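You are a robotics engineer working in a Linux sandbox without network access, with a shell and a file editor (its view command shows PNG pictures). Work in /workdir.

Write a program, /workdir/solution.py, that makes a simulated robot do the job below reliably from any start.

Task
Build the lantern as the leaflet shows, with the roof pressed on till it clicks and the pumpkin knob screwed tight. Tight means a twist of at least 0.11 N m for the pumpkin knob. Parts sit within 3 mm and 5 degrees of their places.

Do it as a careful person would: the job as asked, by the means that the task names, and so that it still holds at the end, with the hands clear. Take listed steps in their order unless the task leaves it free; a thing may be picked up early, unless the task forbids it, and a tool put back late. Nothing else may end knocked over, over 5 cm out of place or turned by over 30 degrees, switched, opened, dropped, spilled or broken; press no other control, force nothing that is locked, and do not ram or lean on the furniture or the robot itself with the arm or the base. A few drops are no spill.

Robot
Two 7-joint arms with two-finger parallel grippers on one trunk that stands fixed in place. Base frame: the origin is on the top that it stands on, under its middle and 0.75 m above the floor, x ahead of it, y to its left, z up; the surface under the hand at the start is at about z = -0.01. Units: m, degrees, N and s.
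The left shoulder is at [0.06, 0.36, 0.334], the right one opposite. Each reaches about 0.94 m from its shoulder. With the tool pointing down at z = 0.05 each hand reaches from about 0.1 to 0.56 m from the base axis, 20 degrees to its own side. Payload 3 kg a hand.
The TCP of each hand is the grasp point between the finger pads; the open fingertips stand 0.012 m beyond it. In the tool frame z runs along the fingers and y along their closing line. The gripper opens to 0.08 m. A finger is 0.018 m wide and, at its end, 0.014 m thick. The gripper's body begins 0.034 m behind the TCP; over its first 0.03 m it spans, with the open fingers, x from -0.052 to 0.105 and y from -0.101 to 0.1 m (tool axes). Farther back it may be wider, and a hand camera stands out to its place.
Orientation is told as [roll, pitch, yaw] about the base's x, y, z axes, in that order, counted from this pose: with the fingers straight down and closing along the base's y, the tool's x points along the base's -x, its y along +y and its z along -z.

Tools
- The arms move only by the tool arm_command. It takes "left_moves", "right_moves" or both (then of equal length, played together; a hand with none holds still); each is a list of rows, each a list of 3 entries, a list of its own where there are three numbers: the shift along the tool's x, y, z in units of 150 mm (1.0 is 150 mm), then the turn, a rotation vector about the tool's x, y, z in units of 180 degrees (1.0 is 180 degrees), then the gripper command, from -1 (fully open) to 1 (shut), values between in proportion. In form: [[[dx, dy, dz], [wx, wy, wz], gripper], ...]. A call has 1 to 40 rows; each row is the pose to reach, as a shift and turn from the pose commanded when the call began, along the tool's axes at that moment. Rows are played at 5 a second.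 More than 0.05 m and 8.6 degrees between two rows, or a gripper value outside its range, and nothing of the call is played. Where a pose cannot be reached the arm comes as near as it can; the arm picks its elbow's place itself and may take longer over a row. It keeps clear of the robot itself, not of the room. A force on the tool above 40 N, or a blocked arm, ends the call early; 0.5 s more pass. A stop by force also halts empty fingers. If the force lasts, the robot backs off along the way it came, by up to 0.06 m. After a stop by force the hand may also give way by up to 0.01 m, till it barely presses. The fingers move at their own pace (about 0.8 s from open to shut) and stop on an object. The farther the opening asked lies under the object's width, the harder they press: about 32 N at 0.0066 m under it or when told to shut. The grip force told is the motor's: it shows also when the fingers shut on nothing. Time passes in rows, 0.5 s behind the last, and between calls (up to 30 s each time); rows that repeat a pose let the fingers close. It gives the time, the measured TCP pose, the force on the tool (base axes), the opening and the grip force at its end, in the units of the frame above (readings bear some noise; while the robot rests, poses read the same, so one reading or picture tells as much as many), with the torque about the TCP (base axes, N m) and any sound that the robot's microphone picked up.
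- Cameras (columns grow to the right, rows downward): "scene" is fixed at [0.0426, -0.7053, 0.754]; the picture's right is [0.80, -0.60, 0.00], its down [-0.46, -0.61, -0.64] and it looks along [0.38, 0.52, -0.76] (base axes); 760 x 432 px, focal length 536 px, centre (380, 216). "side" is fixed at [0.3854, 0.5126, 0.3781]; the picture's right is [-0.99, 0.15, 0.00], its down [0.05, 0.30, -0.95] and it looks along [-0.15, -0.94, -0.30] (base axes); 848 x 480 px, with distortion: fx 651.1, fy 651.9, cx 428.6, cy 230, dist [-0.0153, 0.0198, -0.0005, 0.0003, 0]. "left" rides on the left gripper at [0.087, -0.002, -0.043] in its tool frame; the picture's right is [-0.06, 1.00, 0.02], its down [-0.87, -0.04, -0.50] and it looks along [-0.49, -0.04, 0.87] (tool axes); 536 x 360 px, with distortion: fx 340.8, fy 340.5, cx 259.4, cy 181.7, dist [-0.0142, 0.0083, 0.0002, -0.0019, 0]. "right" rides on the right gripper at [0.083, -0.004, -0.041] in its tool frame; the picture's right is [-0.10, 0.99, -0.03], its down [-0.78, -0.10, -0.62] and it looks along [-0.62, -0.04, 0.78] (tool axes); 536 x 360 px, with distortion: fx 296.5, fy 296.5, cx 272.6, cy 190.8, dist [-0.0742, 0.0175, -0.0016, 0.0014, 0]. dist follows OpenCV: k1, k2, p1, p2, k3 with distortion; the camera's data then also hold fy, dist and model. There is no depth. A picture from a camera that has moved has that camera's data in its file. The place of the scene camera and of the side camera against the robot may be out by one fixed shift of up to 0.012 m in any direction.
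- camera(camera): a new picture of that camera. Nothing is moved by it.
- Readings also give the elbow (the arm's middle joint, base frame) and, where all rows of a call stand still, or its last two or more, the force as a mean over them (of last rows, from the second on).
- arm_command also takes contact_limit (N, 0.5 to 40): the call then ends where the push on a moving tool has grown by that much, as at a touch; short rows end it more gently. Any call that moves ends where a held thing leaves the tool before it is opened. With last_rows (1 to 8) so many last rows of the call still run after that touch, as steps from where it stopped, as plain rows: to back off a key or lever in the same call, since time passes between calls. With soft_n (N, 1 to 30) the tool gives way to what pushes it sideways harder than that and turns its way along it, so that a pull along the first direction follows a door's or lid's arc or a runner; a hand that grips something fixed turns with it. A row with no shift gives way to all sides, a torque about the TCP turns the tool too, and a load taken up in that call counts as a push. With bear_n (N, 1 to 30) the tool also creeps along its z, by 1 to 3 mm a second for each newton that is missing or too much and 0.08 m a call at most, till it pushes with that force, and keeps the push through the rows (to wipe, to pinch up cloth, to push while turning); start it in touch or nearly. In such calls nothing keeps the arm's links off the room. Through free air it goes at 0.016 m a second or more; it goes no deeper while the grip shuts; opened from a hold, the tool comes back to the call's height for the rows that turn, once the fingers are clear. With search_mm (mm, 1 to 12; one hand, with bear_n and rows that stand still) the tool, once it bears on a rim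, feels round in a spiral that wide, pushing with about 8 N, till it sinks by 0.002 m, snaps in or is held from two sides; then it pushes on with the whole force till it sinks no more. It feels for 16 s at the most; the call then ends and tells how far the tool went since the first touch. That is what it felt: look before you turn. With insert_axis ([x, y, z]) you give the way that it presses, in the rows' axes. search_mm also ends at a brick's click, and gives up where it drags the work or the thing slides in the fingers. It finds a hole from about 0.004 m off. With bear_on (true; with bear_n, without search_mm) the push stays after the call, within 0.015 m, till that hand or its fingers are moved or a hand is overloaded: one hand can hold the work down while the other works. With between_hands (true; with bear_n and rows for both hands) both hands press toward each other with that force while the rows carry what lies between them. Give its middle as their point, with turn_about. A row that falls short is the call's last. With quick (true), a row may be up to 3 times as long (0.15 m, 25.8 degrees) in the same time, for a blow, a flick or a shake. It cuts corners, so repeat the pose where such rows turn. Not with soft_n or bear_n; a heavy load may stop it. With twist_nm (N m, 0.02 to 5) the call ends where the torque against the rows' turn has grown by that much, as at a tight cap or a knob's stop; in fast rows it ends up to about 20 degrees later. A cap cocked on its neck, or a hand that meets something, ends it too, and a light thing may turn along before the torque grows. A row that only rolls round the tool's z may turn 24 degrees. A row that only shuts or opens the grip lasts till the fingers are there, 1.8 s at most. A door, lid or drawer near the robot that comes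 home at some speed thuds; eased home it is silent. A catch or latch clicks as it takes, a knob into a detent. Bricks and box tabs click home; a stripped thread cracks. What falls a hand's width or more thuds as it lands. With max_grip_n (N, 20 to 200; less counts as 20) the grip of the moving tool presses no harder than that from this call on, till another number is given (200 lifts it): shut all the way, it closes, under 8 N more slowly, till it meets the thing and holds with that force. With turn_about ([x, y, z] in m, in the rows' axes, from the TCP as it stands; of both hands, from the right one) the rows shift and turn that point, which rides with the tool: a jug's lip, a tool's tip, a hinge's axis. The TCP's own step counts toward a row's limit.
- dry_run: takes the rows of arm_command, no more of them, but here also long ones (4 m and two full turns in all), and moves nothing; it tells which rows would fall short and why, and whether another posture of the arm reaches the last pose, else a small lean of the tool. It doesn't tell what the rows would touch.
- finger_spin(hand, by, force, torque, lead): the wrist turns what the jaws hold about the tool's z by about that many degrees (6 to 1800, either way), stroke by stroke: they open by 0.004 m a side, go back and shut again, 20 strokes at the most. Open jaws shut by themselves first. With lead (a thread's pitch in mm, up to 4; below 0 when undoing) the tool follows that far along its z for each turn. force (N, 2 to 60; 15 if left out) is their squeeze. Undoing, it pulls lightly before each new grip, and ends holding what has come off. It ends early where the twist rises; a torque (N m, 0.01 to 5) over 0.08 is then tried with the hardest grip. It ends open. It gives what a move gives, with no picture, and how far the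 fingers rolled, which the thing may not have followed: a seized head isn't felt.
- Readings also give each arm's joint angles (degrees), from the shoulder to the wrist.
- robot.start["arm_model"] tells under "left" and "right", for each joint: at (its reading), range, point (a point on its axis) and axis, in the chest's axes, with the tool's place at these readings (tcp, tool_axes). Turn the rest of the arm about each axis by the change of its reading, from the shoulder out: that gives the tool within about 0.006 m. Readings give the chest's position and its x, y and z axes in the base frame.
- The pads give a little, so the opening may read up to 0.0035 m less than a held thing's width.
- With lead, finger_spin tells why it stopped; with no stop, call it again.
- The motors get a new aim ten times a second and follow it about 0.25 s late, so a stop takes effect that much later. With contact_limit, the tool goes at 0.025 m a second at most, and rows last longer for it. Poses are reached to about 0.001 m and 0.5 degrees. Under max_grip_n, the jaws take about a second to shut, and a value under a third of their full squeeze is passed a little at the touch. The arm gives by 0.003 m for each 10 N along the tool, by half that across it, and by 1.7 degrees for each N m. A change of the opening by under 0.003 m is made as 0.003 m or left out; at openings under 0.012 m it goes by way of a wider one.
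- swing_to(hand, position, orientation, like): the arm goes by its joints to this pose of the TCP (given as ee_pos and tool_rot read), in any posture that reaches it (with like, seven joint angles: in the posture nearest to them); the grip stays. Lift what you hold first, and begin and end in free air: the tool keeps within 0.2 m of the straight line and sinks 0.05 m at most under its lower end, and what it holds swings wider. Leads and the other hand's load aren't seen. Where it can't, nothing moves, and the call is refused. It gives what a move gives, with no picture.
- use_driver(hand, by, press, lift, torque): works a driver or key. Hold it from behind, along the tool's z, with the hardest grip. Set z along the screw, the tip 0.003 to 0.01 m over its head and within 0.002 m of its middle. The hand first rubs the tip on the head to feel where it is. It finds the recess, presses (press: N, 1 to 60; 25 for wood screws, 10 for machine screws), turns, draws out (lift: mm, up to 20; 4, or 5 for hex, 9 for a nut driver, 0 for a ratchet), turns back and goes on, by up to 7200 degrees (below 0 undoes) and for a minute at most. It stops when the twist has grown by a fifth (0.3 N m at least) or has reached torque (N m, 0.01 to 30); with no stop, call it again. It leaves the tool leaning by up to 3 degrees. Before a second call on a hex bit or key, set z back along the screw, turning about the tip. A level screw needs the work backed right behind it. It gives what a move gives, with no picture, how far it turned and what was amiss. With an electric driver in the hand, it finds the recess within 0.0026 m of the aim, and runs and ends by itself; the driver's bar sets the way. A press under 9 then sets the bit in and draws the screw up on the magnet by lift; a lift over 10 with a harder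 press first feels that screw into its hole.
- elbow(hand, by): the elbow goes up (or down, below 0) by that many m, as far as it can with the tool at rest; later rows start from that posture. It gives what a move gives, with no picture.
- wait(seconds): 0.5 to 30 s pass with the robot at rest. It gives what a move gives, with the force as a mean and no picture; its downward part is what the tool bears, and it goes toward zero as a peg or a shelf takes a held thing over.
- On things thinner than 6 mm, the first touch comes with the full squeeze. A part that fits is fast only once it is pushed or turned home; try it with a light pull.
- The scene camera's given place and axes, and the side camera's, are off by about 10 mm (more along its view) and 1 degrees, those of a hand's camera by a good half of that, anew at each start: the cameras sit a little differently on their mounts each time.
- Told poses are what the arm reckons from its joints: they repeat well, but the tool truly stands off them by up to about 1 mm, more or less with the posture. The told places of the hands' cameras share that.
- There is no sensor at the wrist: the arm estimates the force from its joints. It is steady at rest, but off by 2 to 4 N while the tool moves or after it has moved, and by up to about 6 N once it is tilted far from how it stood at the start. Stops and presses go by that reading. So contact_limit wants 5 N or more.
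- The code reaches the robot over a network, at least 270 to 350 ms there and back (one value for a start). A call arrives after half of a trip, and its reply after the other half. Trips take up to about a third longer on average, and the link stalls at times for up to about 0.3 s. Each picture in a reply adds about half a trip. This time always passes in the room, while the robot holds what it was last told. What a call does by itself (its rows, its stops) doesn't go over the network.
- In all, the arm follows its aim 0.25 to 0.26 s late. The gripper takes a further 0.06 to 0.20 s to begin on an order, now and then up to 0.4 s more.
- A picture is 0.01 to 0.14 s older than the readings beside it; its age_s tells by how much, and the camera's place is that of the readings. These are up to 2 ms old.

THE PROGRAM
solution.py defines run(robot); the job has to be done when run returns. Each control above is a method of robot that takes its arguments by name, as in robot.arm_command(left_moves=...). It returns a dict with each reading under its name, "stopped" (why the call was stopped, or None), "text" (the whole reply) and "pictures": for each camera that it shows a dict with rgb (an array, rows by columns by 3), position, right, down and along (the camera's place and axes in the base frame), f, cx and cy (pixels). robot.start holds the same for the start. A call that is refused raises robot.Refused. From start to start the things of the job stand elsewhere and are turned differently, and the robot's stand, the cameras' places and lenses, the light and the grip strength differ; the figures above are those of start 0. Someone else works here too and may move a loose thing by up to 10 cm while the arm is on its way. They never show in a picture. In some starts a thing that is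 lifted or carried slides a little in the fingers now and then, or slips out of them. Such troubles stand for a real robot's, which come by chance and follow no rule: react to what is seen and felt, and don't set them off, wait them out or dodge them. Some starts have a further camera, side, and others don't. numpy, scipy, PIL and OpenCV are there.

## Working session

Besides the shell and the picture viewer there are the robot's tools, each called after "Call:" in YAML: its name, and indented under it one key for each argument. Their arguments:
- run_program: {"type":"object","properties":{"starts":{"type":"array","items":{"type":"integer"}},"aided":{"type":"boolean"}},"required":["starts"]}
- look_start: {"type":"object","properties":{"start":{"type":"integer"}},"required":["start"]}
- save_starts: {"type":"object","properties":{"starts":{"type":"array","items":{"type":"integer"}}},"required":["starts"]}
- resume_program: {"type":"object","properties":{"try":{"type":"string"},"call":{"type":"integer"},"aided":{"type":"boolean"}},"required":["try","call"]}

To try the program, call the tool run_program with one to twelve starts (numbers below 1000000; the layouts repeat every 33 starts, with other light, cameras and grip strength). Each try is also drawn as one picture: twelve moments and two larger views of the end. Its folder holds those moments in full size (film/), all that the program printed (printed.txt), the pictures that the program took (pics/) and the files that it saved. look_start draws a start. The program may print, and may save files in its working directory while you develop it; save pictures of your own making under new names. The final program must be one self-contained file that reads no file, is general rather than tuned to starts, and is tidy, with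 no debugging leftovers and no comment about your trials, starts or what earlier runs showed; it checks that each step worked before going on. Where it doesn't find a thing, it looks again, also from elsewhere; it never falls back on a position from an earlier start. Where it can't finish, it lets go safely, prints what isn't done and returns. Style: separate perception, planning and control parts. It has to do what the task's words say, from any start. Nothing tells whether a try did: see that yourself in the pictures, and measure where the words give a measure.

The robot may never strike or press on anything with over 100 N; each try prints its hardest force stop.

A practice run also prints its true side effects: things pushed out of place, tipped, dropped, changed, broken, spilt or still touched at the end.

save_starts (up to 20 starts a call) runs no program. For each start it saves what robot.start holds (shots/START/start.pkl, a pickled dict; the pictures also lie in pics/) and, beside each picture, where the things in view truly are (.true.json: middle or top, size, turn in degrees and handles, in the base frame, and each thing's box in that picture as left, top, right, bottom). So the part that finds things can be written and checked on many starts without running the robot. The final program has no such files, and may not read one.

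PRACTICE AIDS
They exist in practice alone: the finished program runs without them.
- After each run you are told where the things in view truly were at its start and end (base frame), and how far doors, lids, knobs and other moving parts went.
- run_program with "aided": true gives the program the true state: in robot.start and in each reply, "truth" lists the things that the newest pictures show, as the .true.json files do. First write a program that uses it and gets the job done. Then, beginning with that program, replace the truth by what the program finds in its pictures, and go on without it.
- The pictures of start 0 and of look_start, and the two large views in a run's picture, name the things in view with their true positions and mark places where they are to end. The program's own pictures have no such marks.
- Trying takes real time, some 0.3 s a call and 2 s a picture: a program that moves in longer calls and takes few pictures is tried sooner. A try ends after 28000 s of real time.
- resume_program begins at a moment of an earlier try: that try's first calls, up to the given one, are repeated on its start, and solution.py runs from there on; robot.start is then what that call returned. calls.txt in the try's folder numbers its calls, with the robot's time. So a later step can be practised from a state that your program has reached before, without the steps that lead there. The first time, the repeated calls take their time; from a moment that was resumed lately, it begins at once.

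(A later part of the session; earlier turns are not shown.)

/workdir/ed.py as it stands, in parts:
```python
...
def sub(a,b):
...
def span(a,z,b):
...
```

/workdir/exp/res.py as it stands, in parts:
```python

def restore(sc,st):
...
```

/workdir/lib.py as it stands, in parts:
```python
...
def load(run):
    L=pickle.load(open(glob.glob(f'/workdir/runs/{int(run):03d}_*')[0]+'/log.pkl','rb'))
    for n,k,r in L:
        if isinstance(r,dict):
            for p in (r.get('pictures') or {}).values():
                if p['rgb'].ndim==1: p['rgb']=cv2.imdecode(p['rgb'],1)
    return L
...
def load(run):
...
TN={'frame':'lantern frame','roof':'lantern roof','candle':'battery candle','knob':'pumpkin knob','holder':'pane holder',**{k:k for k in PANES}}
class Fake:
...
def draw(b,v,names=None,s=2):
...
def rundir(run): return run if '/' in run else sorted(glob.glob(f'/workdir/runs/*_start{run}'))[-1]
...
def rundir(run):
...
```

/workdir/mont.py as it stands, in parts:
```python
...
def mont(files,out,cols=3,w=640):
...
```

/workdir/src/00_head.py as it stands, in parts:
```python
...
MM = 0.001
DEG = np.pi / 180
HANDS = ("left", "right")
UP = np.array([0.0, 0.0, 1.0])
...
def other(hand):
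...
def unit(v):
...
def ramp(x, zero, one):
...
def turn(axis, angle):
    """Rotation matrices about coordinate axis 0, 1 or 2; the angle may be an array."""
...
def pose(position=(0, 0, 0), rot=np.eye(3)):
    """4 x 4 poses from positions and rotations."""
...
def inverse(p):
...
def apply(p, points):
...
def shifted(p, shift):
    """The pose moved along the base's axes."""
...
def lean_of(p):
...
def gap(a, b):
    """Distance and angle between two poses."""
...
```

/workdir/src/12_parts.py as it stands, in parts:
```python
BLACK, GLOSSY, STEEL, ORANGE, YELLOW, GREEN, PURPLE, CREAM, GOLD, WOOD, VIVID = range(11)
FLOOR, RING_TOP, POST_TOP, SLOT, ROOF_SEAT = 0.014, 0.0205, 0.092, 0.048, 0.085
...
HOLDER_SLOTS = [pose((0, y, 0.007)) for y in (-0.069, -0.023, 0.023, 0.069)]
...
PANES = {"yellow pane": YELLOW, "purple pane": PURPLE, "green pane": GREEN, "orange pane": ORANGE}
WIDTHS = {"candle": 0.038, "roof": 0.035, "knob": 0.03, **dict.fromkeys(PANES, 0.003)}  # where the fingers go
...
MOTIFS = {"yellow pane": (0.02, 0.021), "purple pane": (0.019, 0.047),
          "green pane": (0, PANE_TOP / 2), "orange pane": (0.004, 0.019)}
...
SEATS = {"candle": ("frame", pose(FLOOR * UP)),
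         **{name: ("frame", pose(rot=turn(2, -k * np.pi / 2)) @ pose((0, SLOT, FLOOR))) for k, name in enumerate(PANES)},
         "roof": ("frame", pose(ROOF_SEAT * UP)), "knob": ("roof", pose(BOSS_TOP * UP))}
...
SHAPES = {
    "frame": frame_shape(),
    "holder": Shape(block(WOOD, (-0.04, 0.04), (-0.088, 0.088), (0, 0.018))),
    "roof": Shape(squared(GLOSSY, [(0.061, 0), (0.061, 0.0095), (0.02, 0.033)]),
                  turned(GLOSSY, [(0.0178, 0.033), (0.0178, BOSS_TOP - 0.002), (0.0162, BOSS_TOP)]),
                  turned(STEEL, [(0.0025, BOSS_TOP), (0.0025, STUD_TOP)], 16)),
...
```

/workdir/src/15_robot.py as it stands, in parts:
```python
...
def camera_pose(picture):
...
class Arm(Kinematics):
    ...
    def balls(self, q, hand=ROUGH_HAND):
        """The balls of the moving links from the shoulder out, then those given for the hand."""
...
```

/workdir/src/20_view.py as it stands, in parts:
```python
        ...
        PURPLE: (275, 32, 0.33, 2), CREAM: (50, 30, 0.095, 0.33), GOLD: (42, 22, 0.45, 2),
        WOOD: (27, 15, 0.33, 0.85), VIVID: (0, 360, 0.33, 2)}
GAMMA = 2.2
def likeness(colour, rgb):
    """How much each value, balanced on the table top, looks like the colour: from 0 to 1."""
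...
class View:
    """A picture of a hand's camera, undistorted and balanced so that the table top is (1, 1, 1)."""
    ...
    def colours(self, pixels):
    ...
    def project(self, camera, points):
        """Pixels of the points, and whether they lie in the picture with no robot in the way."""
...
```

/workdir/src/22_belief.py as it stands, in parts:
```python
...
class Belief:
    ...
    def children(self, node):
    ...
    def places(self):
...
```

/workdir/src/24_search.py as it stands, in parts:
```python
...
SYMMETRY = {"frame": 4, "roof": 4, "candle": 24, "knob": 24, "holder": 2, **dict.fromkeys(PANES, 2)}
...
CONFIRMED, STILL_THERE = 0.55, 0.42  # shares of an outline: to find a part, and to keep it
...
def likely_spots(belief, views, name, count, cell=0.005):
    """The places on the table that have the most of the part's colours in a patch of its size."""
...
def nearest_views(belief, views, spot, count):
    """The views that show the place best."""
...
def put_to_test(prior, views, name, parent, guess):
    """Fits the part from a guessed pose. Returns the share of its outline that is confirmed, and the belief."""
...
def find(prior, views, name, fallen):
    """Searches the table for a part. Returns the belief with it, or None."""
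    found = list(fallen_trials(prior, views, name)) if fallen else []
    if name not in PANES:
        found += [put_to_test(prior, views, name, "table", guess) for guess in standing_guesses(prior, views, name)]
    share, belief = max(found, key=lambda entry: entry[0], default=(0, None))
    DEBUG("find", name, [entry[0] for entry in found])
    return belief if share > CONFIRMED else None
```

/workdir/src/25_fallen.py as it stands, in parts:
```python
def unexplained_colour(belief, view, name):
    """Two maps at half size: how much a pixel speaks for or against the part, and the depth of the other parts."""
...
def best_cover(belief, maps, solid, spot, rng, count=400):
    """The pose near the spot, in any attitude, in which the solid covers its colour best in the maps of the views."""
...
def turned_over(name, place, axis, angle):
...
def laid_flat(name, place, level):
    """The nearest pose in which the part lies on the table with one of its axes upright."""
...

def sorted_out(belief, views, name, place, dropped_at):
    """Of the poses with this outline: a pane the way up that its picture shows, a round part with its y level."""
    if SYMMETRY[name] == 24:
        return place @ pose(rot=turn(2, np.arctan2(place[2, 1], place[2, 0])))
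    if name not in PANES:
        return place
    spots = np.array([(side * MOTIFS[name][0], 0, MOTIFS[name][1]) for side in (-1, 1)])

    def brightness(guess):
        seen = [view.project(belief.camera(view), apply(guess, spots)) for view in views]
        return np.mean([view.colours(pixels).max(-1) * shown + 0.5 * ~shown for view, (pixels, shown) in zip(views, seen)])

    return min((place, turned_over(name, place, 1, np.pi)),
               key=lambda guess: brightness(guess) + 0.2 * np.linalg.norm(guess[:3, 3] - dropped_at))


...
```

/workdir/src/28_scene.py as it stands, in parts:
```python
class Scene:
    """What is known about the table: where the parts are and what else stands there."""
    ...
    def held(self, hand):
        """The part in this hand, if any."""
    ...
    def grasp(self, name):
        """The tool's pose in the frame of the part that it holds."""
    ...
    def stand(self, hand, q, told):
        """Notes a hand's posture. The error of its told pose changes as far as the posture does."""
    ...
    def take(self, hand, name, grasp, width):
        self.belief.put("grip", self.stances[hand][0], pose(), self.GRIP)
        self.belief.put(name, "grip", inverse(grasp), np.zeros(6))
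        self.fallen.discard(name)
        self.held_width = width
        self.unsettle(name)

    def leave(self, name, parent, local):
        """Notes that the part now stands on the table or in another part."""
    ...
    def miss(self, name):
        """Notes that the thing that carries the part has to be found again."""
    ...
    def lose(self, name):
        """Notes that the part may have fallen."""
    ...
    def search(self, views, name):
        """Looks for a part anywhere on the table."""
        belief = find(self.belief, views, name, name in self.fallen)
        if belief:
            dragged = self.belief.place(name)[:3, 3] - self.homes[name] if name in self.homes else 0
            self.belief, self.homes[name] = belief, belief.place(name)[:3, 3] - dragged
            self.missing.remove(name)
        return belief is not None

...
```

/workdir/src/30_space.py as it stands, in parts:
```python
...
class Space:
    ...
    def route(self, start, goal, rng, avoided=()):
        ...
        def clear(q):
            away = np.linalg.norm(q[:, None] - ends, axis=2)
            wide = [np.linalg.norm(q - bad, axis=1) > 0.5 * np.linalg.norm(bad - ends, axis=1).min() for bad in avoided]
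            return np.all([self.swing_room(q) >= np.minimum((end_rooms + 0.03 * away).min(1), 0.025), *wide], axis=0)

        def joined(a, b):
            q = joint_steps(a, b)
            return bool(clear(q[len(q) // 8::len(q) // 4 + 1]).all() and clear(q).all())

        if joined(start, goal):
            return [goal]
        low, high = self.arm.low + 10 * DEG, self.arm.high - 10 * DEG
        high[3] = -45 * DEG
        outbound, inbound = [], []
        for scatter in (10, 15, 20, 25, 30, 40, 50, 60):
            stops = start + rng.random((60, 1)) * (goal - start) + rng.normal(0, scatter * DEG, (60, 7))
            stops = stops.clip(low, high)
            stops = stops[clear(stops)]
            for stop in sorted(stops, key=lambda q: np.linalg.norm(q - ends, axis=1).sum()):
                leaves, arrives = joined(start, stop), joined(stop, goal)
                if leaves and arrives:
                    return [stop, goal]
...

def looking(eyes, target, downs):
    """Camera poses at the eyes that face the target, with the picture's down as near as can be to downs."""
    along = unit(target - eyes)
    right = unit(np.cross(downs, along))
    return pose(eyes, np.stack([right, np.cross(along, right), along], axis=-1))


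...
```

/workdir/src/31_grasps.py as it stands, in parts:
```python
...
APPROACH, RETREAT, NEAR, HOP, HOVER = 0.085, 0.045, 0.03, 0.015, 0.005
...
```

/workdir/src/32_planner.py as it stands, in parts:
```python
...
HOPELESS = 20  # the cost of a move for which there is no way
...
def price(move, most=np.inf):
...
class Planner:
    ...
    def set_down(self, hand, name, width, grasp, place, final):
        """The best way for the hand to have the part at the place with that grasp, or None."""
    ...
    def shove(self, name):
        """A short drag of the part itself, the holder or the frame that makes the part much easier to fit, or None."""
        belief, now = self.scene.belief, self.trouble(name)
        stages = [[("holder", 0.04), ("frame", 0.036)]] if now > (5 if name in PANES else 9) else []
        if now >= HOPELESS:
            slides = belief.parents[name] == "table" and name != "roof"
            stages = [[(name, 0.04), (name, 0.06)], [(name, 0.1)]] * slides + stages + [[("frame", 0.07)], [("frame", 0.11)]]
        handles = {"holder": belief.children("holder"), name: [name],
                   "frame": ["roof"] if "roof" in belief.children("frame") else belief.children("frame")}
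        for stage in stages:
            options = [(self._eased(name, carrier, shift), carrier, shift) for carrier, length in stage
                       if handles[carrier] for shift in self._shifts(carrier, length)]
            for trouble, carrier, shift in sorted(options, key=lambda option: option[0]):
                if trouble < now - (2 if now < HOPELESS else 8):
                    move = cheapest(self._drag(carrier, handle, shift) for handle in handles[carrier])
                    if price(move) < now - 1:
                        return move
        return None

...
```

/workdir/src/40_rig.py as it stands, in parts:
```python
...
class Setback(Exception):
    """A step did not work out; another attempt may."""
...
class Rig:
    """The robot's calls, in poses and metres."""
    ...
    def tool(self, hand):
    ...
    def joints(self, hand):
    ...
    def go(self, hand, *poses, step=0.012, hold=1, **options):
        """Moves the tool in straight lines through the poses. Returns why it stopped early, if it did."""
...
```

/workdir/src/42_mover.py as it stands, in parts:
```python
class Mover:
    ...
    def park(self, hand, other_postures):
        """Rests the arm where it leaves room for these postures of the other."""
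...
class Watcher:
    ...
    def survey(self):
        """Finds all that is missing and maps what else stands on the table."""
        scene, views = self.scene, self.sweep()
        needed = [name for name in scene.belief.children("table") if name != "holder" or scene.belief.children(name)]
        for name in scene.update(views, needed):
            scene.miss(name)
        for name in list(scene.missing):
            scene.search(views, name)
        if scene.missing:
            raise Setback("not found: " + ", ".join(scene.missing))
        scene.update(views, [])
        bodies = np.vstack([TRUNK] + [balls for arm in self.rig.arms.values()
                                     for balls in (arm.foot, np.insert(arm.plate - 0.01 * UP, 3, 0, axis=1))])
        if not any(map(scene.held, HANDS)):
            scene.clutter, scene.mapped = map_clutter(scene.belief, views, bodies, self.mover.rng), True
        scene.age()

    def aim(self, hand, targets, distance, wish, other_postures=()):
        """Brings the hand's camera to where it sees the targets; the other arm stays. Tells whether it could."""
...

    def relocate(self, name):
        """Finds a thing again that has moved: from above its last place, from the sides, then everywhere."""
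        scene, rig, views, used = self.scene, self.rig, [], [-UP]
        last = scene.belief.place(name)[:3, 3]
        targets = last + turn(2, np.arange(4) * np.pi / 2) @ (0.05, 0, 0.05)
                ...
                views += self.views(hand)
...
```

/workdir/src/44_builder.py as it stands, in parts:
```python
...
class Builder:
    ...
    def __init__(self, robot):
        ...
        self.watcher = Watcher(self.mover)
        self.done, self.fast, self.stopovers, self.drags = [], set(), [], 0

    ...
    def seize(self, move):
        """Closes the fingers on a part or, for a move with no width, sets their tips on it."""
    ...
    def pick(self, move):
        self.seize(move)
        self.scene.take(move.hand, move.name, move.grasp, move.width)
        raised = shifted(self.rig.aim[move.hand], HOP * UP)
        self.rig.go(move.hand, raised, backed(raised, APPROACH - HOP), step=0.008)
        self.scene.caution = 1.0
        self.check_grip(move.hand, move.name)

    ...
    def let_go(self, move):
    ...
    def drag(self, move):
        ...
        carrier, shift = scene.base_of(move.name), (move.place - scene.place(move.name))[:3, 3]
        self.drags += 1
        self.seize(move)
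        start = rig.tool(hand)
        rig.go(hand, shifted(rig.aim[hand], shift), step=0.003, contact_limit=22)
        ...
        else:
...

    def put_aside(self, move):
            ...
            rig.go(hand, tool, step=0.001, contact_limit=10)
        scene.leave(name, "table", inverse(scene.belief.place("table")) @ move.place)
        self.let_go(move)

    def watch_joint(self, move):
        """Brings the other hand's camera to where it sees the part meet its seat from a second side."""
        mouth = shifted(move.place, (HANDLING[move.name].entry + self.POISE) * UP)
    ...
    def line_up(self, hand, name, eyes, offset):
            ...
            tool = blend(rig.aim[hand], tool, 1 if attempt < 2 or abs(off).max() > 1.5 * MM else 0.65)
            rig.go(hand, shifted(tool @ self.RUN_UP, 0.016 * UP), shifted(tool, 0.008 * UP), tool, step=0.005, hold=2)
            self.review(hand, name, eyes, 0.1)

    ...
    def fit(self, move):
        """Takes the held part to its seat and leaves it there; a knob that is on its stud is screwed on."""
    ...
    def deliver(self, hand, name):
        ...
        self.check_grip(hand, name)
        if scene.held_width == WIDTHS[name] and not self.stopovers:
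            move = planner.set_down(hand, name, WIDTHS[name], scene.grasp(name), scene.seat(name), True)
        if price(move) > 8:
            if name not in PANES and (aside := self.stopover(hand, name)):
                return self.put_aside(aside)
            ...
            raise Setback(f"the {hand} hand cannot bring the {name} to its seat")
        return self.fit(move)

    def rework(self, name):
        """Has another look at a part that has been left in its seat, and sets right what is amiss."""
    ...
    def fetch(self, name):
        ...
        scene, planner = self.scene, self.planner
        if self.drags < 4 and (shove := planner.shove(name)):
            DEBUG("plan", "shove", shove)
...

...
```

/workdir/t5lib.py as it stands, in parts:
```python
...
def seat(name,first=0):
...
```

```bash
cd /workdir && cat > tr.py <<'EOF'
"""tr.py RUN NAME : changes of a true place"""
from lib import *
L=pickle.load(open(rundir(sys.argv[1])+'/log.pkl','rb')); last=None; out=[]
a,b=map(int,sys.argv[3:5]) if len(sys.argv)>3 else (0,9999)
for k,(n,kw,r) in enumerate(L):
    if isinstance(r,dict) and n in('camera','start') and a<=k<=b:
        for t in r.get('truth') or []:
            if t['name']==TN.get(sys.argv[2],sys.argv[2]) and (last is None or np.abs(np.subtract(t['centre'],last['centre'])).max()>.0015 or abs(t['tilt']-last['tilt'])>3):
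                last=t; out.append('@%d %s t%d'%(k,(np.array(t['centre'])/MM).astype(int),t['tilt']))
print(sys.argv[1],sys.argv[2],' '.join(out))
EOF
python3 tr.py 36_0 candle 0 125; python3 tr.py 36_4 candle 0 100; python3 tr.py 36_27 candle 0 100;  python3 tr.py 36_10 candle 0 200; python3 tr.py 36_20 knob; python3 tr.py 36_20 holder;  python3 tr.py 36_16 "limb holder"; ./seg 36_27 66 82 'camera|STEP'; ./seg 36_27 135 150 'camera|STEP|update'; ./seg 36_4 387 401 'camera|STEP|swing'; ./seg 36_6 203 250 'camera|STEP|swing'
```

```text
36_0 candle @0 [  54 -240   26] t0 @73 [  85 -183   26] t0 @96 [ 146 -165    9] t90 @117 [ 400 -118  359] t48
36_4 candle @0 [ 123 -211   30] t0 @72 [ 140 -123   30] t0
36_27 candle @0 [ 173 -101   28] t0 @81 [134 -42  28] t0
36_10 candle @0 [ 125 -452   28] t0 @153 [ 169 -429   28] t0 @164 [ 224 -500   28] t0
36_20 knob @0 [  77 -472   14] t0 @541 [  35 -516   14] t0 @574 [  33 -517   14] t0 @604 [  -8 -560   14] t0 @625 [ 401 -121  220] t103 @643 [ 400 -123  219] t103 @748 [ 301 -259  195] t179 @752 [ 302 -258  163] t179 @756 [ 302 -258  161] t179 @776 [ 306 -256  156] t176 @784 [ 305 -256  160] t176 @788 [ 301 -259  162] t177 @804 [ 303 -258  161] t177 @808 [ 304 -255  156] t177 @812 [ 296 -262  155] t175 @824 [ 301 -258  161] t175 @836 [ 304 -255  156] t175 @840 [ 300 -259  161] t176 @852 [ 302 -261  161] t177 @860 [ 301 -257  161] t175 @864 [ 301 -259  161] t176 @868 [ 303 -259  161] t176 @872 [ 304 -254  156] t174 @876 [ 302 -260  161] t175 @896 [ 299 -256  160] t174 @900 [ 303 -259  161] t175 @904 [ 301 -258  161] t175 @908 [ 303 -258  161] t175 @912 [ 303 -254  156] t173 @916 [ 302 -259  161] t173 @928 [ 302 -257  161] t173 @932 [ 300 -260  161] t173 @944 [ 302 -260  161] t173 @956 [ 300 -261  161] t173 @960 [ 297 -262  156] t169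 @968 [ 301 -255  157] t169 @972 [ 302 -259  161] t170 @976 [ 302 -255  157] t169 @980 [ 302 -260  161] t170 @984 [ 301 -255  157] t169 @988 [ 302 -261  161] t170 @992 [ 301 -256  157] t169 @999 [ 301 -258  192] t169 @1003 [ 301 -258  163] t169 @1007 [ 302 -259  161] t170 @1011 [ 299 -257  157] t169 @1015 [ 303 -260  161] t169 @1019 [ 300 -256  157] t169 @1023 [ 302 -261  161] t169 @1027 [ 300 -256  157] t168 @1039 [ 302 -259  162] t169 @1047 [ 299 -257  158] t168 @1051 [ 303 -260  161] t168 @1055 [ 301 -256  157] t167 @1059 [ 302 -261  161] t166 @1063 [ 302 -257  157] t166 @1075 [ 300 -257  157] t164 @1079 [ 302 -257  158] t164 @1091 [ 302 -257  161] t164 @1099 [ 302 -257  158] t164 @1111 [ 302 -258  161] t163 @1119 [ 302 -257  158] t164 @1139 [ 302 -256  161] t164 @1143 [ 301 -259  161] t164 @1147 [ 303 -258  158] t164 @1159 [ 302 -258  161] t161 @1167 [ 302 -258  157] t162 @1191 [ 302 -257  161] t162 @1202 [421  10  52] t162 @1209 [406   8  12] t142 @1250 [ 302 -257  196] t142 @1264 [422  10  57] t142
36_20 holder @7 [228 -64   8] t0 @294 [266 -73   8] t0
36_16 limb holder @0 [ 147 -563   29] t0 @508 [ 146 -565   29] t0
update
find frame [0.99 0.17 0.14 0.14]
find holder [0.64 0.04]
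find roof [0.99 0.28 0.23 0.17]
find candle [0.88 0.36 0.24 0.22]
find knob [0.91 0.52 0.29 0.22]
update frame=1271/1284~13 holder=456/498~9 yellow=213/289~30 purple=147/225~0 green=197/232~3 orange=116/222~21 roof=796/796~0 candle=196/214~18 knob=72/73~1
PLAN candle [('right' 'candle' 3.9 38 [0.0 0.0 46.0] [0.2 -0.1 -1.0] [95 10 -32 -167 -60 169 -27]) None]
#68 go R [0.0417 -0.6681 0.3998] [-3.7 32.9 -89.3] q [-88 -22 -2 130 -5 105 -1] F [0.7 0.5 -0.4] -0.13 g 0.051 0.0
#69 sw L [0.3573 0.132 0.4557] [0.1 14.8 -39.8] q [ 36 -23 2 122 0 96 -2] dq 0 F [0.8 -1.0 -0.1] -0.06 g 0.0801 0.0
#70 sw L [0.4917 0.3603 0.5393] [-0.1 -5.1 0.3] q [ 0 -25 0 115 0 85 0] dq 0 F [0.2 1.2 0.7] 0.05 g 0.0801 0.0
#71 sw R [-0.015 -0.7842 0.5395] [-0.1 -4.7 -100.0] q [-98 -25 -2 115 -1 85 1] dq 2 F [0.3 0.1 -0.5] -0.15 g 0.051 0.0
#72 sw R [0.3693 -0.6504 0.5823] [-27.7 -19.6 -7.9] q [-31 -40 -4 129 -22 62 -17] dq 0 F [-0.8 -1.2 -0.4] -0.11 g 0.051 0.1
#73 sw R [0.4275 -0.2187 0.624] [-60.0 -10.2 89.7] q [ 35 -55 -7 144 -42 39 -35] dq 0 F [-0.4 -2.4 -0.1] 0.12 g 0.051 0.1
#74 sw R [0.0317 -0.0266 0.6298] [-82.0 17.3 176.9] q [ 59 -61 8 139 -126 -28 27] dq 79 F [1.2 -0.4 -1.8] -0.16 g 0.051 0.0
Setback: the right arm finds no way
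PLAN candle [('right' 'candle' 3.9 38 [0.0 0.0 46.0] [0.2 -0.1 -1.0] [95 10 -32 -167 -60 169 -27]) None]
#75 go R [0.0319 -0.0264 0.6299] [-81.9 17.2 176.9] q [ 59 -61 8 139 -126 -28 26] F [1.1 -0.4 -1.8] -0.16 g 0.051 0.1
#76 sw R [0.4342 -0.1224 0.758] [-82.5 -37.4 92.4] q [ 28 -43 4 127 -62 28 13] dq 1 F [-0.8 -2.0 -1.1] 0.0 g 0.051 0.1
#77 sw R [0.4915 -0.3603 0.5389] [0.2 -5.0 -0.1] q [ 0 -25 0 115 0 85 0] dq 0 F [0.6 -0.2 -0.3] 0.01 g 0.051 0.1
#78 sw R [0.1445 0.0173 0.3729] [-24.5 -31.8 80.2] q [ 58 -50 28 164 -9 32 15] dq 1 F [0.9 -1.5 -1.1] 0.07 g 0.051 0.0
#79 sw R [0.1552 -0.0906 0.1214] [0.3 15.0 150.2] q [ 96 -16 -26 171 -42 33 -42] dq 1 F [0.4 -0.5 1.0] -0.05 g 0.051 0.0
update frame=24/39~15 roof=36/36~0 *candle=0/96~0
update frame=22/39~17 roof=36/36~0 *candle=0/96~0
Setback: the candle was not where it had been
#82 sw R [0.1133 -0.1043 0.3171] [-19.0 28.6 95.4] q [ 85 -35 8 153 -17 88 -5] dq 2 F [0.3 -0.8 0.3] -0.11 g 0.051 0.1
seated candle [[0.08 -0.25 0.0] [0.08 -0.25 -0.11] [0.08 -0.25 -0.07] [0.08 -0.25 -0.04]]
PLAN yellow pane [('left' 'yellow' 5.2 3 [3.0 -0.0 70.0] [-0.5 0.0 -0.9] [-22 62 -43 -92 63 162 -13]) None]
#136 go L [0.36 0.0757 0.1462] [-49.2 -7.2 -59.9] q [ 24 11 3 139 47 67 -70] F [-0.2 -2.1 1.6] -0.21 g 0.0257 0.1
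#137 sw L [0.3946 0.1421 0.2801] [-22.8 13.1 -48.3] q [ 24 -10 2 136 17 75 -28] dq 3 F [0.0 0.0 0.4] -0.02 g 0.0257 0.0
#138 sw L [0.4911 0.3596 0.5394] [0.1 -5.0 -0.1] q [ 0 -25 0 115 0 85 0] dq 0 F [0.5 -1.9 -2.0] 0.09 g 0.0257 0.1
Setback: the left arm finds no way
PLAN yellow pane [('left' 'yellow' 5.2 3 [3.0 -0.0 70.0] [-0.5 0.0 -0.9] [-22 62 -43 -92 63 162 -13]) None]
#139 go L [0.4911 0.3595 0.5393] [0.1 -5.0 0.0] q [ 0 -25 0 115 0 85 0] F [0.5 -1.9 -2.1] 0.1 g 0.0257 0.0
Setback: the left arm finds no way
PLAN yellow pane [('left' 'yellow' 5.2 3 [3.0 -0.0 70.0] [-0.5 0.0 -0.9] [-22 62 -43 -92 63 162 -13]) None]
#140 go L [0.4911 0.3596 0.5393] [0.1 -5.0 0.0] q [ 0 -25 0 115 0 85 0] F [0.6 -1.9 -2.1] 0.1 g 0.0257 0.1
Setback: the left arm finds no way
PLAN yellow pane [('left' 'yellow' 5.2 3 [3.0 -0.0 70.0] [-0.5 0.0 -0.9] [-22 62 -43 -92 63 162 -13]) None]
#141 go L [0.4911 0.3595 0.5393] [0.1 -5.0 0.0] q [ 0 -25 0 115 0 85 0] F [0.6 -2.0 -2.0] 0.11 g 0.0257 0.1
Setback: the left arm finds no way
PLAN yellow pane [('left' 'yellow' 5.2 3 [3.0 -0.0 70.0] [-0.5 0.0 -0.9] [-22 62 -43 -92 63 162 -13]) None]
#142 go L [0.4911 0.3595 0.5393] [0.1 -5.0 0.0] q [ 0 -25 0 115 0 85 0] F [0.5 -1.7 -1.8] 0.12 g 0.0257 0.0
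Setback: the left arm finds no way
PLAN yellow pane [('left' 'yellow' 5.2 3 [3.0 -0.0 70.0] [-0.5 0.0 -0.9] [-22 62 -43 -92 63 162 -13]) None]
#143 go L [0.4911 0.3595 0.5393] [0.1 -5.0 0.0] q [ 0 -25 0 115 0 85 0] F [0.5 -1.6 -1.7] 0.12 g 0.0257 0.0
Setback: the left arm finds no way
PLAN yellow pane [('left' 'yellow' 5.2 3 [3.0 -0.0 70.0] [-0.5 0.0 -0.9] [-22 62 -43 -92 63 162 -13]) None]
#144 go L [0.4911 0.3596 0.5394] [0.1 -5.0 0.0] q [ 0 -25 0 115 0 85 0] F [0.6 -1.6 -1.8] 0.11 g 0.0257 0.0
#145 sw R [0.3866 -0.1776 0.1714] [4.0 18.0 -172.0] q [ 40 -15 -16 166 -48 17 -118] dq 1 F [-0.8 0.0 0.4] -0.17 g 0.0507 0.0
#146 sw R [0.4333 -0.2676 0.1993] [14.3 31.1 -153.4] q [ 45 -21 -44 164 -102 14 -105] dq 3 F [0.1 -1.7 0.9] 0.0 g 0.0507 0.2
#147 sw R [0.4882 -0.3751 0.2523] [-21.2 17.2 123.9] q [ 20 -23 -29 163 -38 13 -102] dq 0 F [-0.8 -0.8 -1.3] 0.02 g 0.0507 0.0
#148 sw R [0.4743 -0.528 0.2815] [-28.8 -17.1 56.0] q [ -9 -23 -11 162 25 9 -96] dq 1 F [0.2 -0.8 -0.3] -0.1 g 0.0507 0.1
#149 sw R [0.3759 -0.6367 0.2662] [0.2 -41.7 -26.4] q [-37 -22 6 161 91 5 -94] dq 1 F [-0.4 -1.0 0.4] 0.01 g 0.0507 0.1
#150 sw R [0.4785 -0.6377 0.4329] [22.3 -35.0 -28.1] q [-42 -24 2 138 44 45 -46] dq 2 F [0.3 -2.2 -0.1] 0.05 g 0.0507 0.0
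update frame=0/0~0+83/156~73 holder=49/63~3+0/0~0 knob=0/0~0+6/11~0 yellow=0/0~0+24/26~2 purple=0/0~0+17/20~2 *roof=197/208~6+100/141~32
update frame=0/0~0+82/156~74 holder=49/63~3+0/0~0 knob=0/0~0+6/11~0 yellow=0/0~0+24/26~2 purple=0/0~0+18/19~0 *roof=197/208~6+101/141~31
seated roof [[0.33 -0.52 -0.42] [0.24 -0.48 -0.58] [0.31 -0.46 -0.35] [0.26 -0.54 -0.65]]
PLAN knob [('right' 'knob' 6.5 30 [8.0 -5.0 19.0] [-0.6 0.4 -0.7] [-56 16 4 -170 -18 142 -7]) ('right' 'knob' 6.5 30 [8.0 -5.0 19.0] [-0.6 0.4 -0.7] [-56 16 4 -170 -18 142 -7])]
#388 go R [0.3188 -0.3365 0.1851] [0.0 20.1 19.5] q [ 9 -25 -1 166 -5 59 -8] F [-0.2 0.4 -0.8] -0.16 g 0.043 0.0
update frame=3/25~22 *knob=42/48~3 orange=15/16~0
#395 dry_run right {}
#396 go R [0.142 -0.4783 0.0349] [11.1 43.3 -22.4] q [-56 11 6 169 -13 45 -10] F [1.5 1.5 0.7] 0.09 g 0.043 0.0
update *knob=55/63~8
#399 go R [0.1259 -0.4649 0.0145] [11.0 43.3 -22.4] q [-55 16 3 170 -17 38 -8] F [2.3 2.4 2.2] 0.21 g 0.043 0.0 {'stopped': "stopped in row 8 (right hand): the force on the tool changed by as much as was asked; the commanded pose 
#400 go R [0.1595 -0.4904 0.0577] [11.1 43.3 -22.4] q [-55 6 7 167 -9 51 -12] F [0.5 1.7 -0.7] -0.04 g 0.043 0.0
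Setback: the right hand did not get hold of the knob
#401 go R [0.1589 -0.4908 0.1177] [11.1 43.2 -22.4] q [-53 -9 7 169 -6 64 -16] F [1.6 -0.9 2.7] -0.11 g 0.043 0.2
#203 go R [0.2906 -0.5514 0.1115] [0.3 20.0 -93.4] q [-41 -7 -4 165 24 38 28] F [-0.8 -1.0 -0.4] -0.14 g 0.0 30.1 {'stopped': 'stopped in row 6 (right hand): the held thing left the tool; the commanded pose is now the measured one
SLIP purple pane [ 291. -549. 41.]
truth [{'name': 'purple pane' 'centre': [0.286 -0.546 0.036] 'size': [0.089 0.003 0.077] 'yaw': -93.0 'tilt': 9 'foot_top_z': [-0.003 0.074]}]
#206 go R [0.2905 -0.5515 0.1114] [0.3 20.0 -93.4] q [-41 -7 -4 165 24 38 28] F [-0.8 -1.0 -0.4] -0.13 g 0.026 0.1
Setback: the purple pane slipped out of the fingers
#209 go R [0.2898 -0.5507 0.1214] [0.2 20.0 -93.4] q [-41 -9 -4 165 23 40 29] F [1.1 -2.1 0.4] 0.11 g 0.026 0.1
find purple pane [0.76 0.46 0.45 0.32]
PLAN shove [('right' 'purple' 1.5 0 [-26.0 4.0 19.0] [-0.0 0.3 0.9] [-20 3 -17 -171 -17 165 -195])]
#216 go R [0.1952 -0.6235 0.2836] [30.7 15.6 -21.2] q [-65 -20 -4 145 9 87 -46] F [1.8 -0.1 2.0] -0.03 g 0.0 30.8
update frame=4/27~23 green=81/82~1 orange=59/74~0 knob=17/23~0 *purple=83/86~2
#222 dry_run right {}
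#223 go R [0.2864 -0.5197 0.0859] [0.3 -10.1 175.1] q [ -19 -6 -18 172 -18 24 -194] F [2.8 -1.0 3.3] 0.04 g 0.0 30.7
update green=130/134~0 orange=31/34~1 *purple=75/94~1
#226 go R [0.2866 -0.5198 0.0858] [0.3 -10.2 175.1] q [ -19 -6 -18 172 -18 24 -194] F [1.8 -0.2 2.7] 0.06 g 0.0 29.8 {'stopped': "stopped in row 2 (right hand): the force on the tool changed by as much as was asked; the commanded 
#227 go R [0.2975 -0.5205 0.1451] [0.3 -10.1 175.1] q [ -18 -20 -17 170 -17 39 -194] F [1.5 -0.2 0.3] -0.09 g 0.0 30.5
Setback: the right hand did not get hold of the purple pane
find purple pane [1.03 0.8 0.77 0.74]
PLAN purple pane [('right' 'purple' 3.4 3 [-2.0 0.0 71.0] [0.3 -0.0 -0.9] [-43 3 1 -164 32 150 21]) None]
#234 go R [0.3962 -0.509 0.3659] [30.6 15.6 138.7] q [ -15 -32 6 148 -32 72 -132] F [0.3 -1.6 0.5] 0.0 g 0.026 0.1
update holder=104/113~5 green=66/66~0 orange=50/51~0 *purple=49/86~31
update holder=107/113~2 green=65/66~0 orange=50/51~0 *purple=53/86~28
#238 dry_run right {}
#239 go R [0.2889 -0.5579 0.0976] [0.1 19.9 -93.6] q [-43 -3 -2 164 26 36 25] F [0.5 -1.4 4.5] 0.01 g 0.026 0.0
update holder=129/140~5 green=100/101~0 orange=91/93~0 *purple=82/112~30
#242 go R [0.2905 -0.5481 0.0702] [0.1 19.9 -93.5] q [-42 3 0 164 32 30 21] F [0.0 -0.9 3.8] 0.07 g 0.026 0.0
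#243 go R [0.2902 -0.5479 0.0701] [0.1 19.9 -93.5] q [-42 2 0 164 32 30 21] F [0.6 -0.8 4.0] 0.04 g 0.003 39.3
#244 go R [0.2885 -0.5717 0.1503] [0.1 19.9 -93.6] q [-45 -13 -3 162 19 46 30] F [0.7 -1.4 0.4] -0.03 g 0.003 39.4
#245 go R [0.288 -0.5721 0.2305] [0.1 19.9 -93.5] q [-47 -25 -3 159 14 62 36] F [1.0 -3.8 1.3] 0.11 g 0.003 39.3
#247 dry_run right {}
```

```bash
cd /workdir && python3 - <<'EOF'
from ed import *
# --- knob's attitude from its stem; niches for propped panes
span("def sorted_out(belief","",'''def stem_direction(belief, views, middle):
    """Where the knob's stem points: to where green shows, else away from all of the cameras."""
    ways = unit(np.random.default_rng(0).normal(size=(2000, 3)))
    scores = np.zeros(len(ways))
    for view in views:
        camera = belief.camera(view)
        (pixels, shown), sight = view.project(camera, middle + 0.014 * ways), camera[:3, 3] - middle
        exposed = ramp(ways @ unit(sight), -0.3, 0.1) + 0.1 * (1 + ways @ unit(sight))
        scores += shown * exposed * (likeness(OLIVE, view.colours(pixels)) - 0.1) / (sight @ sight)
    return unit(ways[np.argsort(-scores)[:10]].mean(0))


def sorted_out(belief, views, name, place):
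    """Of the poses with this outline, the one that the part's markings speak for. A round part gets its y level."""
    if name == "knob":
        middle = SHAPES[name].solids[0].middle
        there = apply(place, middle)
        place = looking(there, there + stem_direction(belief, views, there), place[:3, 1]) @ pose(-middle)
    if SYMMETRY[name] == 24:
        return place @ pose(rot=turn(2, np.arctan2(place[2, 1], place[2, 0])))
    if name not in PANES:
        return place
    spots = np.array([(side * MOTIFS[name][0], 0, MOTIFS[name][1]) for side in (-1, 1)])

    def brightness(guess):
        seen = [view.project(belief.camera(view), apply(guess, spots)) for view in views]
        return np.mean([view.colours(pixels).max(-1) * shown + 0.5 * ~shown for view, (pixels, shown) in zip(views, seen)])

    return min((place, turned_over(name, place, 1, np.pi)), key=lambda guess: brightness(guess) - 0.15 * guess[2, 2] ** 3)


def fallen_trials(prior, views, name):
    """Tests where a fallen part may be: in its seat, back in the holder, lying flat, or propped up anyhow."""
    rng, level = np.random.default_rng(len(views)), prior.place("table")[2, 3]
    others = [prior.poses[pane] for pane in prior.children("holder") if pane != name]
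    slots = [slot for slot in HOLDER_SLOTS if name in PANES and all(gap(slot, there)[0] > 0.02 for there in others)]
    niches = [(parent, prior.place(parent) @ local) for parent, local in [SEATS[name]] + [("holder", s) for s in slots]]

    def in_niches(guess):
        for parent, niche in niches:
            if gap(guess, niche)[0] < 0.012 and lean_of(guess) < 15 * DEG:
                share, belief = put_to_test(prior, views, name, parent, guess)
                yield 1.2 * share * (gap(belief.place(name), niche)[0] < 0.012), belief

    for _, niche in niches:
        yield from in_niches(niche)
    maps = {view: unexplained_colour(prior, view, name) for view in views}
    for spot in likely_spots(prior, views, name, 5):
        near = nearest_views(prior, views, spot, 4)
        cover = best_cover(prior, {view: maps[view] for view in near}, SHAPES[name].solids[0], spot, rng)
        for angle in (0, np.pi / 2 if name in PANES else np.pi):
            share, belief = put_to_test(prior, near, name, "table", turned_over(name, cover, 1, angle))
            on_leaflet = name == "knob" and apply(belief.place(name), SHAPES[name].middle)[2] > level + 0.04
            if share > STILL_THERE and not on_leaflet:
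                place = sorted_out(belief, near, name, belief.place(name))
                share, belief = put_to_test(prior, near, name, "table", place)
                yield 0.9 * share, belief
                yield put_to_test(prior, near, name, "table", laid_flat(name, place, level))
                yield from in_niches(place)


''')
sub("BLACK, GLOSSY, STEEL, ORANGE, YELLOW, GREEN, PURPLE, CREAM, GOLD, WOOD, VIVID = range(11)","BLACK, GLOSSY, STEEL, ORANGE, YELLOW, GREEN, OLIVE, PURPLE, CREAM, GOLD, WOOD, VIVID = range(12)")
sub("        WOOD: (27, 15, 0.33, 0.85), VIVID","        OLIVE: (90, 48, 0.35, 2), WOOD: (27, 15, 0.33, 0.85), VIVID")
sub("""    if name not in PANES:
        found += [put""","""    if not fallen or name in ("candle", "roof"):
        found += [put""")
# --- scene
sub("""        self.fallen.discard(name)
        self.held_width = width""","""        self.fallen -= {name} - {"knob"}  # how a round knob sits in the fingers cannot be seen well enough
        self.held_width = width""")
sub("            self.missing.remove(name)\n","            self.missing = [thing for thing in self.missing if thing != name]\n")
# --- watcher
sub("""        if scene.missing:
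            raise Setback("not found""","""        if scene.missing:
            scene.fallen |= set(scene.missing) & set(SEATS) & set(scene.homes)
            raise Setback("not found""")
span("    def relocate(self, name):","",'''    def circle(self, name, distance):
        """Searches round a thing's last place, from above and from the sides. Tells whether it was found."""
        scene, rig, views, used = self.scene, self.rig, [], [-UP]
        last = apply(scene.belief.place(name), SHAPES[name].middle)
        targets = last + turn(2, np.arange(4) * np.pi / 2) @ (1, 0, 0.4) * 0.14 * distance
        hands = sorted((hand for hand in HANDS if not scene.held(hand)),
                       key=lambda hand: np.linalg.norm(rig.tool(hand)[:3, 3] - last))

        def wish(outward):
            return 6 * (1 - outward[:, 2]) + 6 * ramp((outward @ np.transpose(used)).max(1), 0.8, 1)

        for hand in (hands[0], hands[0], hands[-1], hands[-1]):
            self.mover.park(other(hand), rig.joints(hand)[None])
            if self.aim(hand, targets, distance, wish):
                views += self.views(hand)
                used.append(unit(scene.belief.camera(views[-1])[:3, 3] - last))
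                if len(views) > 1 and scene.search(views, name):
                    return True
        return False

    def relocate(self, name):
        """Finds a thing again that has moved. One that may have fallen over gets a closer look too."""
        scene = self.scene
        if not self.circle(name, 0.36):
            self.survey()
        if name in scene.fallen:
            self.circle(name, 0.16 + SHAPES[name].radius)
            if name not in PANES and lean_of(scene.belief.place(name)) < 3 * DEG:
                scene.fallen.remove(name)


''')
# --- route
span("        outbound, inbound = [], []","def looking(",'''        trees = [[start]], [[goal]]  # the paths that have been found from either end
        for scatter in (10, 15, 20, 25, 30, 40, 50, 60, 10, 15, 20, 30, 40, 50):
            first, second = (rng.choice([path[-1] for path in tree], 60) for tree in trees)
            stops = first + rng.beta(0.6, 0.6, (60, 1)) * (second - first) + rng.normal(0, scatter * DEG, (60, 7))
            stops = stops.clip(low, high)
            for stop in sorted(stops[clear(stops)], key=lambda q: np.linalg.norm(q - ends, axis=1).sum()):
                outbound, inbound = (grow(tree, stop) for tree in trees)
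                if outbound and inbound:
                    return shortened(outbound + inbound[-2::-1])
        return None


''')
sub("""        if joined(start, goal):
            return [goal]
""","""        def grow(tree, stop):
            for path in tree[:1] + sorted(tree[1:], key=lambda path: np.linalg.norm(path[-1] - stop))[:3]:
                if joined(path[-1], stop):
                    tree.append(path + [stop])
                    return tree[-1]
            return None

        def shortened(path):
            onward = next((k for k in range(len(path) - 1, 1, -1) if joined(path[0], path[k])), 1)
            return path[onward:onward + 1] + (shortened(path[onward:]) if len(path) > onward + 1 else [])

        if joined(start, goal):
            return [goal]
""")
# --- builder
sub("""        self.drags += 1
        self.seize(move)
        start""","""        self.seize(move)
        self.drags += 1
        start""")
sub("if self.drags < 4 and","if self.drags < 6 and")
sub("""            rig.go(hand, shifted(tool @ self.RUN_UP, 0.016 * UP), shifted(tool, 0.008 * UP), tool, step=0.005, hold=2)
""","""            run_up = shifted(tool @ self.RUN_UP, 0.016 * UP)
            if rig.go(hand, run_up, shifted(tool, 0.008 * UP), tool, step=0.005, hold=2, contact_limit=12):
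                rig.go(hand, shifted(rig.aim[hand], HOP * UP), step=0.005)
                raise Setback(f"the {name} met something on the way to its seat")
""")
sub("""        scene.leave(name, "table", inverse(scene.belief.place("table")) @ move.place)
        self.let_go(move)
""","""        scene.leave(name, "table", inverse(scene.belief.place("table")) @ move.place)
        if name in scene.fallen:
            scene.miss(name)
        self.let_go(move)
""")
sub("""        if scene.held_width == WIDTHS[name] and not self.stopovers:
            move = planner.set_down(hand, name, WIDTHS[name], scene.grasp(name), scene.seat(name), True)
        if price(move) > 8:
""","""        if self.tries > 2 and name not in PANES:
            scene.fallen.add(name)
        if scene.held_width == WIDTHS[name]:
            move = planner.set_down(hand, name, WIDTHS[name], scene.grasp(name), scene.seat(name), True)
        if price(move) > 8 or self.stopovers or name in scene.fallen:
""")
sub("""        return self.fit(move)

    def rework""","""        self.tries += 1
        return self.fit(move)

    def rework""")
sub("""        self.scene.caution = 1.0
        self.check_grip""","""        self.scene.caution, self.tries = 1.0, 0
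        self.check_grip""")
sub("self.done, self.fast, self.stopovers, self.drags = [], set(), [], 0","self.done, self.fast, self.stopovers, self.drags, self.tries = [], set(), [], 0, 0")
# --- slides come earlier
span("        stages = [[(\"holder\", 0.04)","        handles =",'''        pane, stuck = name in PANES, now >= HOPELESS
        lies = belief.parents[name] == "table" and (abs(belief.place(name)[2, 1]) > 0.8 if pane else name != "roof")
        stages = ([[(name, 0.04), (name, 0.06)], [(name, 0.1)]] * bool(lies and (stuck or now > 12 and not pane))
                  + [[("holder", 0.04), ("frame", 0.036)]] * bool(now > (5 if pane else 9))
                  + [[("frame", 0.07)], [("frame", 0.11)]] * bool(stuck))
''')
sub("if trouble < now - (2 if now < HOPELESS else 8):","if trouble < now - (8 if stuck else 2):")
EOF
cat > t24.py <<'EOF'
"""t24.py RUN:NAME:calls : fallen search on given views"""
from t5lib import *
a=sys.argv[1].split(':'); d=rundir(a[0]); L=load(d); F,S=pickle.load(open(d+'/fits.pkl','rb')); name=a[1]+' pane'*(a[1]+' pane' in PANES)
lo,hi=map(int,a[2].split('-')); cams=[k for k,(n,kw,r) in enumerate(L) if n=='camera' and kw['camera']!='scene' and lo<=k<=hi]
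sc=Scene(); restore(sc,[s for s in S if s[0]<cams[0]][-1][2]); rig=Rig(Fake(L[0][2])); sc.lose(name); V=[]
for k in cams:
    rig.reading=[r for c,_,r in L[:k] if isinstance(r,dict) and 'left_ee_pos' in r][-1]; h=L[k][1]['camera']; p=L[k][2]['pictures'][h]; B=rig.arms[h].bracket
    V.append(View(p,h,sc.stand(h,rig.joints(h),camera_pose(p)@inverse(B)),B,rig.balls(),sc.belief.places()))
print(a[0],name,cams,[(t['centre'],t['tilt']) for k in cams for t in L[k][2]['truth'] if t['name']==TN[name]][:1])
res=list(fallen_trials(sc.belief,V,name))
for s,b in sorted(res,key=lambda e:-e[0])[:int(os.environ.get('K',3))]:
    P=b.place(name); print('  %.2f'%s,b.parents[name],(apply(P,SHAPES[name].middle)/MM).round(1),'lean %.0f'%(lean_of(P)/DEG),'z',P[:3,2].round(2))
b=max(res,key=lambda e:e[0])[1]; mont([draw(b,v,[name]) for v in V],'v/a.png',2,700)
EOF
./par t24.py 36_6:knob:499-507 36_6:knob:552-558 36_6:knob:560-566 36_20:knob:538-545 36_20:knob:570-578 36_20:knob:600-610 36_16:knob:505-511 36_6:purple:207-215 36_0:candle:98-105 36_6:roof:407-415; grep -n "looking\b" src/*.py | cut -c1-80
```

```text
36_6 knob [502, 507] [([0.185, -0.407, 0.006], 0)]
  0.80 table [ 184.8 -406.3    1.7] lean 143 z [-0.24  0.56 -0.79]
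  0.79 table [ 184.4 -406.3    1.6] lean 141 z [-0.35  0.52 -0.78]
  0.74 table [ 185.4 -408.5    6.4] lean 180 z [-0.  0. -1.]
36_6 knob [554, 558] [([0.319, -0.152, 0.006], 0)]
  0.87 table [ 319.2 -152.1    6.6] lean 180 z [-0. -0. -1.]
  0.86 table [ 319.2 -152.1    6.6] lean 180 z [-0. -0. -1.]
  0.78 table [ 318.4 -152.4    3. ] lean 161 z [-0.3  -0.11 -0.95]
36_6 knob [562, 566] [([0.319, -0.152, 0.006], 0)]
  0.93 table [ 318.3 -151.8    6.7] lean 0 z [0. 0. 1.]
  0.93 table [ 318.2 -151.7    6.7] lean 0 z [0. 0. 1.]
  0.82 table [ 318.6 -151.8    7.3] lean 2 z [ 0.03 -0.02  1.  ]
36_20 knob [541, 545] [([0.035, -0.516, 0.014], 0)]
  0.86 table [  34.4 -515.5   13.9] lean 180 z [-0. -0. -1.]
  0.86 table [  34.5 -515.4   13.9] lean 180 z [ 0. -0. -1.]
  0.78 table [  34.3 -515.5   12.5] lean 173 z [-0.11  0.05 -0.99]
36_20 knob [574, 578] [([0.033, -0.517, 0.014], 0)]
  0.71 table [  34.7 -516.2   15.1] lean 90 z [0.93 0.37 0.  ]
  0.69 table [  34.7 -516.2   15.1] lean 90 z [ 0.93  0.38 -0.  ]
  0.68 table [  36.2 -515.1    9. ] lean 120 z [ 0.79  0.36 -0.5 ]
36_20 knob [604, 608] [([-0.008, -0.56, 0.014], 0)]
  0.88 table [  -8.2 -559.9   13.9] lean 0 z [0. 0. 1.]
  0.88 table [  -8.2 -559.8   13.9] lean 0 z [-0. -0.  1.]
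  0.80 table [  -8.4 -560.1   15.7] lean 3 z [-0.06 -0.01  1.  ]
36_16 knob [508, 511] [([0.177, -0.43, 0.008], 0)]
  0.90 table [ 176.5 -429.4    8.4] lean 0 z [-0.  0.  1.]
  0.90 table [ 176.5 -429.4    8.4] lean 0 z [-0.  0.  1.]
  0.81 table [ 176.8 -429.4    9.7] lean 4 z [-0.02  0.07  1.  ]
36_6 purple pane [212, 215] [([0.286, -0.546, 0.036], 9)]
  0.79 holder [ 284.9 -546.3   35.3] lean 7 z [-0.13  0.01  0.99]
  0.76 table [ 285.8 -546.1   35.5] lean 8 z [-0.15  0.01  0.99]
  0.49 table [ 284.7 -541.3   29.2] lean 90 z [-0.06 -1.    0.  ]
36_0 candle [100, 103] [([0.146, -0.165, 0.009], 90)]
  0.79 table [ 147.2 -164.3    9.3] lean 90 z [0.96 0.3  0.  ]
  0.71 table [ 147.  -164.3    8.6] lean 91 z [ 0.96  0.29 -0.01]
  0.69 table [ 131.6 -169.1    9.3] lean 90 z [-0.96 -0.3  -0.  ]
36_6 roof [409, 413] [([0.384, -0.148, 0.022], 0)]
  0.97 table [ 384.5 -147.8   23.2] lean 0 z [-0.  0.  1.]
  0.87 table [ 384.5 -147.6   23.5] lean 0 z [-0.    0.01  1.  ]
  0.87 table [ 384.4 -148.1  -29.2] lean 179 z [-0.01 -0.01 -1.  ]
src/25_fallen.py:63:        place = looking(there, there + stem_direction(belief
src/30_space.py:141:def looking(eyes, target, downs):
src/30_space.py:149:    """Tool poses on a zigzag round the arm's foot, from the
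src/30_space.py:156:    return looking(eyes, targets, radial)[over_table] @ inve
src/32_planner.py:292:        tools = (looking(eyes, middle, -UP)[:, None] @ spi
```

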